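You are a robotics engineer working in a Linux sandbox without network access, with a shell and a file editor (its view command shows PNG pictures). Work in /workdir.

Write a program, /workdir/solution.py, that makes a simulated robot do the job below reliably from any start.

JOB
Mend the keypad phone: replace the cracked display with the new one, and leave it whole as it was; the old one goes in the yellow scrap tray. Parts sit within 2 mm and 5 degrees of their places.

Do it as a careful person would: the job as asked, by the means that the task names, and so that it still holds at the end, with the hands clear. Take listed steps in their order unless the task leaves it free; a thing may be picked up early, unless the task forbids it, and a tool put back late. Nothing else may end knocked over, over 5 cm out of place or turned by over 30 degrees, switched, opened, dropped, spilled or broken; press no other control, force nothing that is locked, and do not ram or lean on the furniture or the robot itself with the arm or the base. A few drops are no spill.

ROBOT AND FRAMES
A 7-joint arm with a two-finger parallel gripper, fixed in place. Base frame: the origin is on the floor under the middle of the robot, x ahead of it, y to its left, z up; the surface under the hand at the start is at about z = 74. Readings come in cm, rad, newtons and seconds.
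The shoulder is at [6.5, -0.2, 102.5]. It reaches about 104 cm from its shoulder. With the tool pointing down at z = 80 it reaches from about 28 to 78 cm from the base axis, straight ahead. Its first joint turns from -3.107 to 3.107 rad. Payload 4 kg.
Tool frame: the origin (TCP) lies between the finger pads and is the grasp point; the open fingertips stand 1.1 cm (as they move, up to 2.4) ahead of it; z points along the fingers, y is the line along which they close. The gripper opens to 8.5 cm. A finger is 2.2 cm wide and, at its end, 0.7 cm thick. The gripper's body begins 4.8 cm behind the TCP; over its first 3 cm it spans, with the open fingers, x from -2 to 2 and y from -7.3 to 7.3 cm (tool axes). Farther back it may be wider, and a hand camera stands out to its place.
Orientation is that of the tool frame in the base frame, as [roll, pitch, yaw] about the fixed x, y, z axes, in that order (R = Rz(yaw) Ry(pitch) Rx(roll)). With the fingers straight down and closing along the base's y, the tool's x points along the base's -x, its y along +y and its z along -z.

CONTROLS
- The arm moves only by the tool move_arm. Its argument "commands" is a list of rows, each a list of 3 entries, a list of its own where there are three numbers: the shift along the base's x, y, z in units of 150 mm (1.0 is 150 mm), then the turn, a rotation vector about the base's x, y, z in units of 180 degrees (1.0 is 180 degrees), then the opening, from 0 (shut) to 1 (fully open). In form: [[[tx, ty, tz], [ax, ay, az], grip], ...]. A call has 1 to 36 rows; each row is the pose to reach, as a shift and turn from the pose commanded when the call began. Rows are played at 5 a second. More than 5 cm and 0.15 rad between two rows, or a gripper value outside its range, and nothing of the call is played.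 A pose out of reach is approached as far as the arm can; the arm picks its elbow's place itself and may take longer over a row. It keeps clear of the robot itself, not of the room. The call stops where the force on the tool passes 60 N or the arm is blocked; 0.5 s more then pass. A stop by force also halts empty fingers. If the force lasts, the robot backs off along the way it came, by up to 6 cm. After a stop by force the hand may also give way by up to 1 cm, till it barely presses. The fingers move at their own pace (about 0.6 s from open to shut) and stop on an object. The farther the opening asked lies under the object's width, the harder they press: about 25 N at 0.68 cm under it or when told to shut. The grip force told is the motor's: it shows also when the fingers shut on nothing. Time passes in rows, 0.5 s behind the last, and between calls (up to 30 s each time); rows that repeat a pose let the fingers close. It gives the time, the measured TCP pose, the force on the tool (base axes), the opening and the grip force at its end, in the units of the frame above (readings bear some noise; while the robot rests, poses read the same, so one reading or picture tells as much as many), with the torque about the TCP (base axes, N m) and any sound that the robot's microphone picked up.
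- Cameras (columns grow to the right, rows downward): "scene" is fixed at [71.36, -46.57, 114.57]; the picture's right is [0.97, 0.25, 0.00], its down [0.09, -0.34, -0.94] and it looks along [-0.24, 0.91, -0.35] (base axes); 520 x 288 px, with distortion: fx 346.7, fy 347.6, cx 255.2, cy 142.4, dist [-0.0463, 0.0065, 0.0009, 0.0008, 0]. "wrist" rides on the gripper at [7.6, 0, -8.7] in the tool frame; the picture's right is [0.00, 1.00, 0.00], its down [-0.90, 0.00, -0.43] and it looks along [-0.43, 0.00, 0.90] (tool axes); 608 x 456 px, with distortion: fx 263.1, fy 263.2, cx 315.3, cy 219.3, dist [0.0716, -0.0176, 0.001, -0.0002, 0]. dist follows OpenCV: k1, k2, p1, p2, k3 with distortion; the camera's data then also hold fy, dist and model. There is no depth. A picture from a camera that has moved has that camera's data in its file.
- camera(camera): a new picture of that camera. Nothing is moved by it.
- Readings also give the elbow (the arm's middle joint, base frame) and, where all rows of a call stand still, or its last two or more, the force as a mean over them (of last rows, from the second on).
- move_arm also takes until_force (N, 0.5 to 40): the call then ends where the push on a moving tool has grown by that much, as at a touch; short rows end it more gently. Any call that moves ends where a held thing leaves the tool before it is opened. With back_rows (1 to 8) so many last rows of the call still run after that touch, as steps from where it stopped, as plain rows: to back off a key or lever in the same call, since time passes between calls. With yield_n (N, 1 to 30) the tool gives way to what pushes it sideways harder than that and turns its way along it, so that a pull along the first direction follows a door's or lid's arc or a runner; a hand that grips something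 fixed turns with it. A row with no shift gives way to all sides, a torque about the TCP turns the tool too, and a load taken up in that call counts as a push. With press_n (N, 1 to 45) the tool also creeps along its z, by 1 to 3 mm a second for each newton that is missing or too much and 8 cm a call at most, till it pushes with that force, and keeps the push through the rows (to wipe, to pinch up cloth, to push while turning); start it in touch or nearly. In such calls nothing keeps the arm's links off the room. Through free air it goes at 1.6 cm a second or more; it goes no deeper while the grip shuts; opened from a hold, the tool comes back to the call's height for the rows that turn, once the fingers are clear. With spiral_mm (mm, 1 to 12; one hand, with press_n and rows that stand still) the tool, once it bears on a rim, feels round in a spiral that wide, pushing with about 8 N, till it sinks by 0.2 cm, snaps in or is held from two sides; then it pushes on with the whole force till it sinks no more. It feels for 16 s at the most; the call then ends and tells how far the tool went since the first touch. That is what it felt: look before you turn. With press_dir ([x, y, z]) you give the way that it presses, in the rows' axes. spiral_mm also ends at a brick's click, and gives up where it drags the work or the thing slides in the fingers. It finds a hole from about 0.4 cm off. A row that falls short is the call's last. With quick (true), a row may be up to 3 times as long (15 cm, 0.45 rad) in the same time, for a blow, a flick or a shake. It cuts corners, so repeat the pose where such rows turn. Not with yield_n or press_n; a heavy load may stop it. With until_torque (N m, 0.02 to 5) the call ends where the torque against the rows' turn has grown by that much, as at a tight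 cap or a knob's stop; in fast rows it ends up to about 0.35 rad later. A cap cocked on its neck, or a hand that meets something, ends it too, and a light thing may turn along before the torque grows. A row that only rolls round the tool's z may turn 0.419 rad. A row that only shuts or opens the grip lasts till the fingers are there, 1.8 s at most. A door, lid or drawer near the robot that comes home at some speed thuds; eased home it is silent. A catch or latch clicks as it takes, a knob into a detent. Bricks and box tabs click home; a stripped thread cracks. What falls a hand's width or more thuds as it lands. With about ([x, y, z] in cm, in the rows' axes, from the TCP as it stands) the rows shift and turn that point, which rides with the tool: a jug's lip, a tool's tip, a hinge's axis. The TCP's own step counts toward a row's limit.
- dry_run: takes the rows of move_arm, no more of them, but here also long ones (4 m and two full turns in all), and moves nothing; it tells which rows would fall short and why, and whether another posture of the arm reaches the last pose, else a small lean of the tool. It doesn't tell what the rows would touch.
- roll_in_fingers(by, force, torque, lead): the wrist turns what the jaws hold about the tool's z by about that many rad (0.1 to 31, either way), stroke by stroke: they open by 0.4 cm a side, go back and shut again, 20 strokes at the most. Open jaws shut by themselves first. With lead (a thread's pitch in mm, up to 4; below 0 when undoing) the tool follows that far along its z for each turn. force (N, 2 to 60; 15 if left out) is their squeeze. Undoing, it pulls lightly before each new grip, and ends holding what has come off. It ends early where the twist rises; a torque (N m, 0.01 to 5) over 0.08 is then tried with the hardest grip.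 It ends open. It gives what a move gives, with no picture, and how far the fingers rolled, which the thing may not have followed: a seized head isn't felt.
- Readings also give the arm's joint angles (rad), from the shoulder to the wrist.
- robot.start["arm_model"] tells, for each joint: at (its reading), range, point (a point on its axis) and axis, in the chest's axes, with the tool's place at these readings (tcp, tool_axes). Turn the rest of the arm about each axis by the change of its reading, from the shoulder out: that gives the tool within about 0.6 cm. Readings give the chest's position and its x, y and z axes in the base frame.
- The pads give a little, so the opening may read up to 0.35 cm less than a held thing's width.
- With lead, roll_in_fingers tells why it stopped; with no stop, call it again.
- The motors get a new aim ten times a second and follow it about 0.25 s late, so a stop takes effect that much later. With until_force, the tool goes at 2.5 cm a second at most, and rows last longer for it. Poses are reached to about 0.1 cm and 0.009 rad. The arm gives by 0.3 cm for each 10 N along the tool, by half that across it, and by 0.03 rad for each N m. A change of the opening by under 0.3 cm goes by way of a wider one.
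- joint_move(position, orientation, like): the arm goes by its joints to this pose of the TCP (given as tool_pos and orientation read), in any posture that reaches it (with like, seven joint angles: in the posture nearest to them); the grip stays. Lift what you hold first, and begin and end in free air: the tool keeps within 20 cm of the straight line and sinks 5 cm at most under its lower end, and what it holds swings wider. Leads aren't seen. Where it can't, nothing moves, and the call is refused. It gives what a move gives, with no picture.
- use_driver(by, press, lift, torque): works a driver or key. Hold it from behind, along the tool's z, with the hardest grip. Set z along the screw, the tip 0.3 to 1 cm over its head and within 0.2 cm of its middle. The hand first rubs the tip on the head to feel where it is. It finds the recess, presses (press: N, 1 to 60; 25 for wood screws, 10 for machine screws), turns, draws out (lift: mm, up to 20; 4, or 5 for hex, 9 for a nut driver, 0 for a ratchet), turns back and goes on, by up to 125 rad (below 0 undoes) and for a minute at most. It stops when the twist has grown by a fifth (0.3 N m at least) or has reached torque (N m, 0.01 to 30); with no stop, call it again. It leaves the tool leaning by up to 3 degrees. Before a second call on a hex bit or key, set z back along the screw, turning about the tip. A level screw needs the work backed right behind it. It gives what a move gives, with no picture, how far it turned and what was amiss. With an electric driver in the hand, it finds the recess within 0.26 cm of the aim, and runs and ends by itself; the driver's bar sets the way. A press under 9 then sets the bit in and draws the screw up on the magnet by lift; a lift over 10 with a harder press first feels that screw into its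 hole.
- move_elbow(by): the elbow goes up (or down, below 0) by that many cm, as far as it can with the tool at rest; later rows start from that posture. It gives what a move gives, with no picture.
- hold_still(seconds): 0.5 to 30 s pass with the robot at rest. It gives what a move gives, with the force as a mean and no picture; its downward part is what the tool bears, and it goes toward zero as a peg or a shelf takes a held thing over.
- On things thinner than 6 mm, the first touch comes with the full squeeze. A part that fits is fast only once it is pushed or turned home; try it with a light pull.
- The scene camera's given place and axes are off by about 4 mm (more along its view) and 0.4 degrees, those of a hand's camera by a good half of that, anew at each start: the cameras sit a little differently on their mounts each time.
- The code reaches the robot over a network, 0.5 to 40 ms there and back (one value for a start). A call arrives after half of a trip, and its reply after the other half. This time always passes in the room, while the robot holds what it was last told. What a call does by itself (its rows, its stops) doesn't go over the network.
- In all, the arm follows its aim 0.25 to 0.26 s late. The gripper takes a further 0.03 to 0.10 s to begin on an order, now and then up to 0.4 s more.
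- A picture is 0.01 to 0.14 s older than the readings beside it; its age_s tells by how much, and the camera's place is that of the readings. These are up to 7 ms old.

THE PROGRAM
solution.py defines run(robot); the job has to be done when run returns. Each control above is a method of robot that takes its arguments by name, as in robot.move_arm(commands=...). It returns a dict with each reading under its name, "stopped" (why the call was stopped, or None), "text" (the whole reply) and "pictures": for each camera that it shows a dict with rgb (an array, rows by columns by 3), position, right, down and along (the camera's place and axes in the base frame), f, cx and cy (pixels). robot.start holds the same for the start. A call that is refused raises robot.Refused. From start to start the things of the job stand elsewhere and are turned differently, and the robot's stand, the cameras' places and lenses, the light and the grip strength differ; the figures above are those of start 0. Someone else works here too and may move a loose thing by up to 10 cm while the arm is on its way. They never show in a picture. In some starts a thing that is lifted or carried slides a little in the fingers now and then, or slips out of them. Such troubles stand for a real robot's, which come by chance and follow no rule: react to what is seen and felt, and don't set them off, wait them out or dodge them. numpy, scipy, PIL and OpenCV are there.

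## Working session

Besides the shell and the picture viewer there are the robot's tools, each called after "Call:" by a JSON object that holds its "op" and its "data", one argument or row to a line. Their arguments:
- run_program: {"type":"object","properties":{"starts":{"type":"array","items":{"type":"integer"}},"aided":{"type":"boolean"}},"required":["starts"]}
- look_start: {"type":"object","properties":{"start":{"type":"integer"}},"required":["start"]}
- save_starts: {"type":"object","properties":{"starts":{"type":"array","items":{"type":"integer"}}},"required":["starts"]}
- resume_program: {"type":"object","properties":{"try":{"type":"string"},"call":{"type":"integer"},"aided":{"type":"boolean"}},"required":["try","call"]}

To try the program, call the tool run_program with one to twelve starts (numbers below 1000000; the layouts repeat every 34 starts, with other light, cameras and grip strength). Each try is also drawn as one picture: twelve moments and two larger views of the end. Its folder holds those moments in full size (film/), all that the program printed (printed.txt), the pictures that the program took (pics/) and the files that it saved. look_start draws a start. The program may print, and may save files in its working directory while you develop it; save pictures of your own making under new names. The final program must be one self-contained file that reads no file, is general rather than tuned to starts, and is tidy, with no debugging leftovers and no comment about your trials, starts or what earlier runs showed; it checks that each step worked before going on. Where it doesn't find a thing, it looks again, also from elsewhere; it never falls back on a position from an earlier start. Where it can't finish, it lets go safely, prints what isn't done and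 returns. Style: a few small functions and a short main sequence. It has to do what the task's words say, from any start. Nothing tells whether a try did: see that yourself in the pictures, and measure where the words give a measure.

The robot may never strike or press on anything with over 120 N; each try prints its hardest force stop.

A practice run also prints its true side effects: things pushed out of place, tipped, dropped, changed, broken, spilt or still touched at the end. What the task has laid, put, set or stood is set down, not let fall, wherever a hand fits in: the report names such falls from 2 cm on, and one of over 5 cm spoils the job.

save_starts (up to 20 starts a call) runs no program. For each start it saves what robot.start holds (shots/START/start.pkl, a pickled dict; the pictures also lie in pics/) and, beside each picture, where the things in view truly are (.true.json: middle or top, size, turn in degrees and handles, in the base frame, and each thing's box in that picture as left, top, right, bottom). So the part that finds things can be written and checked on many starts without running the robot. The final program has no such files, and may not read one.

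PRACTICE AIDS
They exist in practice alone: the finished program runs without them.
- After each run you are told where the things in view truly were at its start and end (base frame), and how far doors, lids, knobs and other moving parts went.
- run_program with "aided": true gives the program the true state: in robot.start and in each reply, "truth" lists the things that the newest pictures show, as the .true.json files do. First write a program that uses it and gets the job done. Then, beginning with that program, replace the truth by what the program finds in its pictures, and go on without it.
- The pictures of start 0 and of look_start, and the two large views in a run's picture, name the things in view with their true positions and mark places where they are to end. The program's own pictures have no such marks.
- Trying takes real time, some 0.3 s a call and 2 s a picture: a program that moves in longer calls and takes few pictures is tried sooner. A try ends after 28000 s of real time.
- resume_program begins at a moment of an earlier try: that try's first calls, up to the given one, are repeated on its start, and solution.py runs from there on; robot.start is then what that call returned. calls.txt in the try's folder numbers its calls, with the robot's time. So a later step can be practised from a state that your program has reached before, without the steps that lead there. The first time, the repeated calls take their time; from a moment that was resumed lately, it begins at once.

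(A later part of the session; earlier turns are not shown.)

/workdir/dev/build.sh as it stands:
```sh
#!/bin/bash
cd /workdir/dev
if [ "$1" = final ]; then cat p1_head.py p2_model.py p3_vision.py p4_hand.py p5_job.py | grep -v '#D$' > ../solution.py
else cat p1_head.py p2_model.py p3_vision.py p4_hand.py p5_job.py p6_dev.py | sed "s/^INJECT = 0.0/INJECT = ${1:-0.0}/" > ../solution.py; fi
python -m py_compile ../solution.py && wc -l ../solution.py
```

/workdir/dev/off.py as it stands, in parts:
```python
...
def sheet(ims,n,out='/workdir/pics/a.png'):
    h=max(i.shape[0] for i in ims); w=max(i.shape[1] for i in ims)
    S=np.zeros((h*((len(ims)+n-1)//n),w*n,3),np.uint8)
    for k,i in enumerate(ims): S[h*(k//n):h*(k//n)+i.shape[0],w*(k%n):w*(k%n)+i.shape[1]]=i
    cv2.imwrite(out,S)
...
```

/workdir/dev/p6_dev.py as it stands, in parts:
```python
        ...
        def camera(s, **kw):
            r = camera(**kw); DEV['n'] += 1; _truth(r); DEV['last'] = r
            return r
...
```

View /workdir/dev/sheet.png

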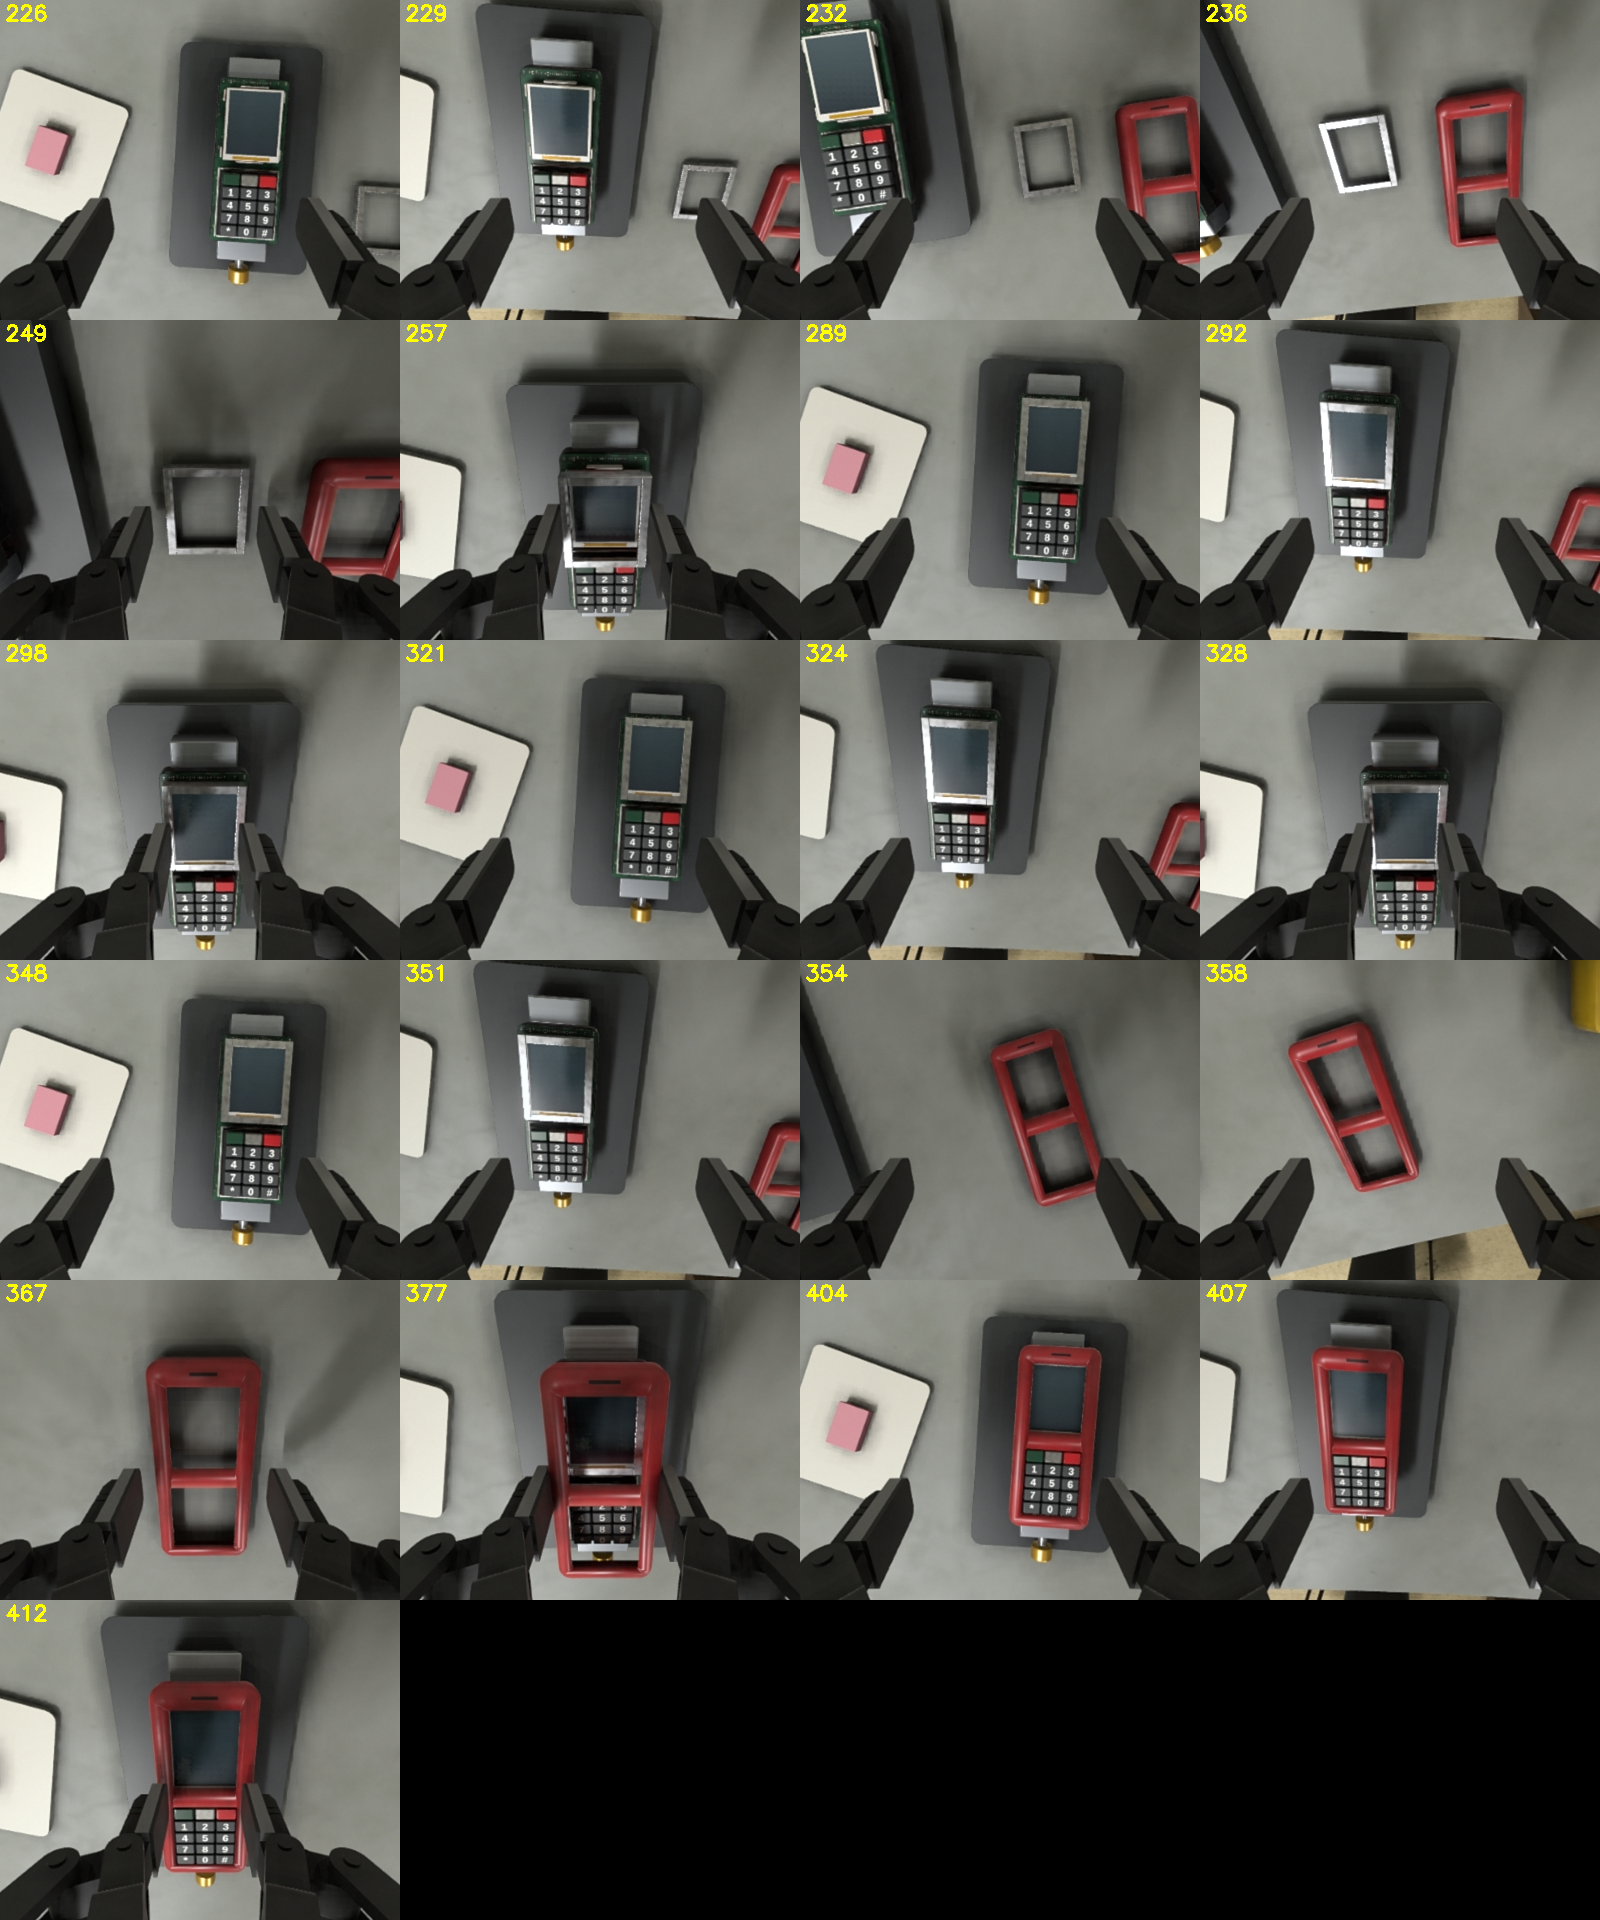

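```bash
cd /workdir; bash dev/build.sh 0
```

```text
933 ../solution.py
```

Call:
{"op": "run_program", "data": {
  "starts": [102],
  "aided": true
}}

```text
start 102: the program ran to its end; ended at 507 s after 423 calls; force stops 0; side effects: none; picture: runs/022_start102/film.png
truly, at the start (base frame, cm): new display middle [33.3, 52.7, 75.5], turned -62.0 degrees; phone keypad middle [41.9, 40.5, 78.1], turned -45.0 degrees; red front shell middle [43.8, 42.4, 77.9], turned -45.0 degrees; cracked display middle [45.5, 44.1, 78.0], turned -45.0 degrees; scrap top [71.4, 14.9, 74.4], turned -45.0 degrees; clamped keypad phone middle [43.8, 42.4, 76.0], turned -45.0 degrees; display rest middle [33.3, 52.7, 74.6], turned -62.0 degrees; yellow test plug middle [13.9, 51.6, 74.6], turned 45.0 degrees; purple test plug middle [19.0, 56.4, 74.5], turned 45.0 degrees; blue test plug middle [16.0, 54.4, 74.6], turned 45.0 degrees
truly, at the end (base frame, cm): new display middle [45.5, 44.1, 78.0], turned -45.0 degrees; phone keypad middle [41.9, 40.5, 78.1], turned -45.0 degrees; red front shell middle [43.8, 42.4, 77.9], turned -45.0 degrees; cracked display middle [71.6, 14.9, 74.6], turned -45.0 degrees; scrap top [71.5, 14.9, 74.4], turned -45.0 degrees; clamped keypad phone middle [43.8, 42.4, 76.0], turned -45.0 degrees; display rest middle [33.3, 52.7, 74.6], turned -62.0 degrees; purple test plug middle [19.0, 56.4, 74.5], turned 45.0 degrees; repair leaflet middle [75.4, 48.3, 87.3], turned -45.0 degrees; blue test plug middle [16.0, 54.4, 74.6], turned 45.0 degrees; yellow test plug middle [13.9, 51.6, 74.6], turned 45.0 degrees; test speaker middle [20.5, 69.3, 78.5], turned -45.0 degrees; stock carton of wick middle [55.8, 79.3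, 78.2], turned -47.0 degrees; yellow scrap tray middle [71.5, 14.9, 75.2], turned -45.0 degrees; stock carton of fuses middle [51.1, 83.9, 77.3], turned -41.0 degrees
Mishap: the retainer has moved
The phone is mended.
```

```bash
cd /workdir; grep -E 'pressed|lowered|OFF|MISHAP|MOVED' runs/022_start102/log.txt | cut -c1-200; n=$(grep 'pressed' runs/022_start102/log.txt | sed -n 2p | sed 's/#\([0-9]*\).*/\1/'); awk -v n=$n '$1>n-20 && $1<=n+1' runs/022_start102/moves.txt | cut -c1-110
cat > solution.py <<'EOF'
import numpy as np
def show(r):
    print(r['time_s'], r['tool_pos'], r['orientation'], r.get('mean force', r['contact_force']), r['ft_torque'], r['finger_gap'], r['gripper_force'], r['stopped'], [l for l in r['text'].split('\n') if 'heard' in l])
def run(robot):
    show(robot.start)
    robot.camera(camera='wrist')
    show(robot.move_arm(commands=[[[0,0,0],[0,0,0],3.3/8.5]]*2))
EOF
```

```text
#40 pressed -0.01 [-0.29  0.1   3.32] None
#175 OFF new display [-14.67  -2.62  -2.5 ] [  0.     0.   -16.46]
#200 lowered 0.02 [ 0.37 -0.45  2.7 ] None [ 0.   -0.04 -0.02]
#213 OFF new display [ 0.04 -0.01  0.03] [0.   0.   0.08]
#220 OFF retainer [10.69 -6.39 -3.62] [0.   0.   0.05]
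   #221 MOVED display retainer [48.5, 32.0, 74.3] [53.9, 36.7, 74.3] -45.0 -42.0 0
#227 MISHAP the retainer has moved
#249 OFF retainer [11.13  0.69 -3.58] [0.   0.   2.69]
#282 OFF retainer [11.02 -6.29 -3.6 ] [ 0.    0.   -0.62]
#306 lowered -0.01 [1.96 0.87 7.2 ] None [ 0.17 -0.03  0.02]
#319 OFF retainer [ 0.02 -0.05  0.05] [ 0.    0.   -0.03]
#342 pressed -0.01 [-1.51 -1.49 13.08] snap
#356 OFF front shell [19.04 -6.87 -3.32] [0.   0.   0.16]
#391 lowered 0.00 [-0.52 -3.08  7.46] snap [-0.    0.01  0.  ]
#403 OFF front shell [-0.01 -0.01  0.01] [0.   0.   0.05]
#421 pressed -0.04 [-1.91 -1.6  12.8 ] snap
323 396.0 [-0.03  2.49  4.96] [-0.2 -0.1  0.1] F [0.3 0.2 0.5] gap 3.31 [45.56 44.22 81.27] elbow [30.2, 22.53
324 397.3 [0.08 2.49 4.99] [-0.2 -0.1  0.1] F [-0.   0.3 -0.1] gap 3.31 [45.64 44.14 81.3 ] elbow [29.73, 22.6
325 398.6 [0.08 2.48 4.98] [-0.2 -0.1  0.1] F [0.2 0.1 0. ] gap 3.31 [45.63 44.13 81.29] elbow [29.73, 22.65, 
326 399.9 [0.03 2.37 4.99] [-0.2 -0.1  0.1] F [-0.1  0.1 -0.2] gap 3.31 [45.52 44.09 81.3 ] elbow [29.82, 22.7
327 400.9 [0.03 2.37 4.98] [-0.2 -0.1  0.1] F [0.  0.  0.3] gap 3.31 [45.52 44.09 81.29] elbow [29.82, 22.75, 
329 402.0 [-0.01  2.3   4.74] [-0.2 -0.1  0.1] F [0.2 0.1 0.1] gap 3.31 [45.44 44.06 81.05] elbow [29.69, 22.7
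330 403.1 [0.04 2.42 4.68] [-0.2 -0.1  0.1] F [0.3 0.1 0.7] gap 3.31 [45.56 44.11 80.99] elbow [29.98, 22.76, 
331 404.2 [0.06 2.42 4.6 ] [-0.2 -0.1  0.1] F [0.3 0.1 0.3] gap 3.31 [45.57 44.1  80.91] elbow [30.02, 22.64, 
332 405.4 [0.01 2.41 4.48] [-0.2 -0.1  0.1] F [-0.3  0.   0.4] gap 3.31 [45.53 44.13 80.79] elbow [29.95, 22.5
333 406.5 [0.04 2.42 4.4 ] [-0.2 -0.1  0.1] F [0.1 0.1 0.7] gap 3.31 [45.56 44.11 80.71] elbow [29.95, 22.51, 
334 407.6 [0.04 2.43 4.36] [-0.2 -0.1  0.1] F [0.4 0.3 1.9] gap 3.31 [45.57 44.12 80.67] elbow [30.23, 22.83, 
335 408.7 [0.01 2.49 4.28] [-0.2 -0.1  0.1] F [ 0.6 -0.8  2.4] gap 3.31 [45.59 44.19 80.59] elbow [30.15, 22.8
336 409.8 [0.02 2.5  4.27] [-0.   0.   0.2] F [-0.5 -0.5  4.7] gap 3.31 [45.6  44.18 80.58] elbow [30.19, 22.4
337 410.9 [0.01 2.5  4.27] [-0.1  0.   0.1] F [ 0.2 -2.   5.8] gap 3.31 [45.6  44.19 80.58] elbow [29.86, 22.9
338 412.1 [0.   2.51 4.26] [-0.1  0.   0.1] F [ 0.5 -2.4  7.5] gap 3.31 [45.6  44.2  80.57] elbow [29.86, 22.9
339 413.2 [0.01 2.52 4.26] [0.2 0.  0.1] F [ 0.  -0.4  8. ] gap 3.31 [45.6  44.19 80.57] elbow [29.96, 22.59, 
340 414.3 [0.01 2.52 4.25] [0.2 0.  0.2] F [ 0.1 -1.1  9.5] gap 3.38 [45.6  44.19 80.56] elbow [29.85, 22.68, 
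341 415.4 [0.02 2.52 4.25] [0.2 0.1 0.2] F [-0.7 -0.9 11.1] gap 3.38 [45.61 44.18 80.56] elbow [29.85, 22.68, 
342 416.5 [0.02 2.53 4.24] [0.2 0.  0.2] F [-0.  -2.1 13.1] gap 3.38 [45.62 44.19 80.55] elbow [29.85, 22.68, 
343 417.6 [0.06 2.39 5.32] [0.1 0.  0.2] F [-0.1 -0.2 -0.1] gap 3.33 [45.55 44.07 81.63] elbow [30.03, 22.53, 
```

Call:
{"op": "resume_program", "data": {
  "try": "021_start102",
  "call": 276,
  "aided": true
}}

```text
start 102: the program ran to its end; ended at 336 s after 2 calls; force stops 0; side effects: kp retainer is still touched; picture: runs/023_start102/film.png
truly, at the start (base frame, cm): new display middle [33.3, 52.7, 75.5], turned -62.0 degrees; phone keypad middle [41.9, 40.5, 78.1], turned -45.0 degrees; red front shell middle [43.8, 42.4, 77.9], turned -45.0 degrees; cracked display middle [45.5, 44.1, 78.0], turned -45.0 degrees; scrap top [71.4, 14.9, 74.4], turned -45.0 degrees; clamped keypad phone middle [43.8, 42.4, 76.0], turned -45.0 degrees; display rest middle [33.3, 52.7, 74.6], turned -62.0 degrees; yellow test plug middle [13.9, 51.6, 74.6], turned 45.0 degrees; purple test plug middle [19.0, 56.4, 74.5], turned 45.0 degrees; blue test plug middle [16.0, 54.4, 74.6], turned 45.0 degrees
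truly, at the end (base frame, cm): new display middle [45.6, 44.1, 78.0], turned -45.0 degrees; phone keypad middle [41.9, 40.5, 78.1], turned -45.0 degrees; display retainer middle [45.5, 44.1, 77.9], turned -45.0 degrees; red front shell middle [52.3, 24.1, 74.6], turned -45.0 degrees; cracked display middle [71.3, 14.9, 74.6], turned -45.0 degrees; scrap top [71.4, 14.8, 74.4], turned -45.0 degrees; clamped keypad phone middle [43.8, 42.4, 76.0], turned -45.0 degrees; display rest middle [33.3, 52.7, 74.6], turned -62.0 degrees; repair leaflet middle [75.4, 48.3, 87.3], turned -45.0 degrees; blue test plug middle [16.0, 54.4, 74.6], turned 45.0 degrees; yellow test plug middle [13.9, 51.6, 74.6], turned 45.0 degrees; test speaker middle [20.5, 69.3, 78.5], turned -45.0 degrees; stock carton of wick middle [55.8, 79.3, 78.2], turned -47.0 degrees; yellow scrap tray middle [71.4, 14.8, 75.2], turned -45.0 degrees; stock carton of fuses middle [51.1, 83.9, 77.3], turned -41.0 degrees; stock carton of swabs middle [46.4, 88.6, 79.2], turned -44.0 degrees
335.3 [45.42, 44.29, 80.49] [-3.136, -0.009, 0.782] [-0.34, -0.98, 10.3] [0.06, 0.19, 0.04] 3.35 0.9 None []
336.2 [45.38, 44.32, 80.48] [-3.136, -0.009, 0.782] [-2.0, 0.51, 11.91] [0.01, 0.1, -0.01] 3.41 0.8 None []
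```

```bash
cd /workdir; cat > solution.py <<'EOF'
import numpy as np
def show(r):
    print(r['time_s'], r['tool_pos'], r['orientation'], r.get('mean force', r['contact_force']), r['ft_torque'], r['finger_gap'], r['gripper_force'], r['stopped'], [l for l in r['text'].split('\n') if 'heard' in l])
def run(robot):
    show(robot.start)
    robot.camera(camera='wrist')
    print(robot.start['text'][:1500])
EOF
```

```text
(no output)
```

Call:
{"op": "resume_program", "data": {
  "try": "021_start102",
  "call": 277
}}

```text
start 102: the program ran to its end; ended at 336 s after 1 calls; force stops 0; side effects: kp retainer is still touched; picture: runs/024_start102/film.png
truly, at the start (base frame, cm): new display middle [33.3, 52.7, 75.5], turned -62.0 degrees; phone keypad middle [41.9, 40.5, 78.1], turned -45.0 degrees; red front shell middle [43.8, 42.4, 77.9], turned -45.0 degrees; cracked display middle [45.5, 44.1, 78.0], turned -45.0 degrees; scrap top [71.4, 14.9, 74.4], turned -45.0 degrees; clamped keypad phone middle [43.8, 42.4, 76.0], turned -45.0 degrees; display rest middle [33.3, 52.7, 74.6], turned -62.0 degrees; yellow test plug middle [13.9, 51.6, 74.6], turned 45.0 degrees; purple test plug middle [19.0, 56.4, 74.5], turned 45.0 degrees; blue test plug middle [16.0, 54.4, 74.6], turned 45.0 degrees
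truly, at the end (base frame, cm): new display middle [45.6, 44.1, 78.0], turned -45.0 degrees; phone keypad middle [41.9, 40.5, 78.1], turned -45.0 degrees; display retainer middle [45.5, 44.1, 77.9], turned -45.0 degrees; red front shell middle [52.3, 24.1, 74.6], turned -45.0 degrees; cracked display middle [71.3, 14.9, 74.6], turned -45.0 degrees; scrap top [71.4, 14.8, 74.4], turned -45.0 degrees; clamped keypad phone middle [43.8, 42.4, 76.0], turned -45.0 degrees; display rest middle [33.3, 52.7, 74.6], turned -62.0 degrees; repair leaflet middle [75.4, 48.3, 87.3], turned -45.0 degrees; blue test plug middle [16.0, 54.4, 74.6], turned 45.0 degrees; yellow test plug middle [13.9, 51.6, 74.6], turned 45.0 degrees; test speaker middle [20.5, 69.3, 78.5], turned -45.0 degrees; stock carton of wick middle [55.8, 79.3, 78.2], turned -47.0 degrees; yellow scrap tray middle [71.4, 14.8, 75.2], turned -45.0 degrees; stock carton of fuses middle [51.1, 83.9, 77.3], turned -41.0 degrees; stock carton of swabs middle [46.4, 88.6, 79.2], turned -44.0 degrees
336.4 [45.39, 44.32, 80.48] [-3.136, -0.009, 0.782] [-2.29, 0.17, 12.23] [0.05, 0.19, 0.04] 3.39 1.4 None []
time_s: 336.4
tool_pos: [45.39, 44.32, 80.48]
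orientation: [-3.136, -0.009, 0.782]
contact_force: [-1.5, -1.0, 13.0]
mean force: [-2.29, 0.17, 12.23]
ft_torque: [0.05, 0.19, 0.04]
finger_gap: 3.39
gripper_force: 1.4
joint angles: [0.803, 0.899, -0.072, 1.258, 0.063, 0.977, -0.101]
elbow: [29.26, 23.26, 128.65]
joints allow a turn about the tool's z of: [3.491, -3.665]
chest position: [-0.03, -0.03, 102.48]
chest axes: [[1.0, 0.0, 0.0002], [0.0, 1.0, 0.0002], [-0.0002, -0.0002, 1.0]]
```

```bash
cd /workdir; cat > solution.py <<'EOF'
import numpy as np
def show(r):
    print(r['time_s'], r['tool_pos'], r.get('mean force', r['contact_force']), r['ft_torque'], r['finger_gap'], r['gripper_force'], r['stopped'], [l for l in r['text'].split('\n') if 'heard' in l])
def run(robot):
    show(robot.start)
    for k in range(14):
        r=robot.move_arm(commands=[[[0,0,-0.1/15*(k%2)],[0,0,0],3.3/8.5]]*3)
        show(r)
        if r['tool_pos'][2]<80.1: break
    robot.camera(camera='wrist')
EOF
```

```text
(no output)
```

Call:
{"op": "resume_program", "data": {
  "try": "021_start102",
  "call": 276
}}

```text
start 102: the program ran to its end; ended at 351 s after 15 calls; force stops 0; side effects: kp display is still touched; kp retainer is still touched; picture: runs/025_start102/film.png
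truly, at the start (base frame, cm): new display middle [33.3, 52.7, 75.5], turned -62.0 degrees; phone keypad middle [41.9, 40.5, 78.1], turned -45.0 degrees; red front shell middle [43.8, 42.4, 77.9], turned -45.0 degrees; cracked display middle [45.5, 44.1, 78.0], turned -45.0 degrees; scrap top [71.4, 14.9, 74.4], turned -45.0 degrees; clamped keypad phone middle [43.8, 42.4, 76.0], turned -45.0 degrees; display rest middle [33.3, 52.7, 74.6], turned -62.0 degrees; yellow test plug middle [13.9, 51.6, 74.6], turned 45.0 degrees; purple test plug middle [19.0, 56.4, 74.5], turned 45.0 degrees; blue test plug middle [16.0, 54.4, 74.6], turned 45.0 degrees
truly, at the end (base frame, cm): new display middle [45.6, 44.1, 78.0], turned -45.0 degrees; phone keypad middle [41.9, 40.5, 78.1], turned -45.0 degrees; display retainer middle [45.5, 44.1, 77.9], turned -45.0 degrees; red front shell middle [52.3, 24.1, 74.6], turned -45.0 degrees; cracked display middle [71.3, 14.9, 74.6], turned -45.0 degrees; scrap top [71.4, 14.8, 74.4], turned -45.0 degrees; clamped keypad phone middle [43.8, 42.4, 76.0], turned -45.0 degrees; display rest middle [33.3, 52.7, 74.6], turned -62.0 degrees; repair leaflet middle [75.4, 48.3, 87.3], turned -45.0 degrees; blue test plug middle [16.0, 54.4, 74.6], turned 45.0 degrees; yellow test plug middle [13.9, 51.6, 74.6], turned 45.0 degrees; test speaker middle [20.5, 69.3, 78.5], turned -45.0 degrees; stock carton of wick middle [55.8, 79.3, 78.2], turned -47.0 degrees; yellow scrap tray middle [71.4, 14.8, 75.2], turned -45.0 degrees; stock carton of fuses middle [51.1, 83.9, 77.3], turned -41.0 degrees; stock carton of swabs middle [46.4, 88.6, 79.2], turned -44.0 degrees
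335.3 [45.42, 44.29, 80.49] [-0.34, -0.98, 10.3] [0.06, 0.19, 0.04] 3.35 0.9 None []
336.4 [45.38, 44.32, 80.49] [-2.01, 0.45, 11.65] [0.07, 0.11, 0.0] 3.37 0.9 None []
337.5 [45.38, 44.32, 80.49] [-1.9, 0.74, 11.54] [0.06, 0.14, 0.01] 3.37 1.3 None []
338.6 [45.38, 44.32, 80.49] [-1.82, 0.76, 11.77] [0.03, 0.15, -0.02] 3.37 1.4 None []
339.8 [45.39, 44.32, 80.48] [-2.23, 0.46, 12.62] [0.03, 0.13, 0.06] 3.37 1.1 None []
340.9 [45.39, 44.32, 80.48] [-2.24, 0.44, 12.26] [0.02, 0.11, 0.01] 3.37 1.2 None []
342.0 [45.34, 44.35, 80.46] [-3.01, -0.76, 13.92] [-0.03, 0.1, 0.01] 3.42 1.8 None []
343.1 [45.34, 44.36, 80.46] [-2.86, -0.84, 14.35] [0.01, 0.14, -0.01] 3.42 1.7 None []
344.2 [45.33, 44.36, 80.46] [-2.49, 0.05, 15.23] [0.0, 0.11, 0.03] 3.42 2.0 None []
345.3 [45.33, 44.36, 80.46] [-2.18, -0.01, 15.13] [-0.03, 0.12, -0.01] 3.42 1.7 None []
346.4 [45.32, 44.38, 80.45] [-2.83, -0.57, 16.27] [-0.04, 0.12, -0.01] 3.42 2.6 None []
347.6 [45.32, 44.38, 80.45] [-2.36, -0.23, 16.47] [-0.04, 0.09, 0.0] 3.42 2.4 None []
348.7 [45.33, 44.39, 80.44] [-3.87, -1.58, 18.54] [-0.07, 0.15, 0.01] 3.54 3.6 None []
349.8 [45.33, 44.39, 80.44] [-4.07, -1.43, 18.85] [-0.11, 0.13, -0.06] 3.54 2.7 None []
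350.9 [45.32, 44.42, 80.49] [-4.13, -1.73, 20.79] [-0.06, 0.1, -0.05] 3.35 3.2 None []
```

```bash
cd /workdir; bash dev/build.sh final; cmp solution.py dev/bak/final_a.py; cat > dev/ends.py <<'EOF'
import sys,glob,cv2,numpy as np
ims=[]
for d in sorted(glob.glob('runs/%s_start*'%sys.argv[1])):
    fs=sorted(glob.glob(d+'/pics/*wrist.png'))
    pair=[cv2.resize(cv2.imread(fs[k])[110:330,290:430],None,fx=1.4,fy=1.4,interpolation=cv2.INTER_CUBIC) for k in (-9,-3)]
    im=np.hstack(pair); cv2.putText(im,d.split('start')[1],(5,20),0,0.7,(0,255,255),2); ims.append(im)
while len(ims)%4: ims.append(ims[0]*0)
cv2.imwrite('dev/sheet.png',np.vstack([np.hstack(ims[i:i+4]) for i in range(0,len(ims),4)]))
EOF
python dev/ends.py 021
```

```text
815 ../solution.py
```

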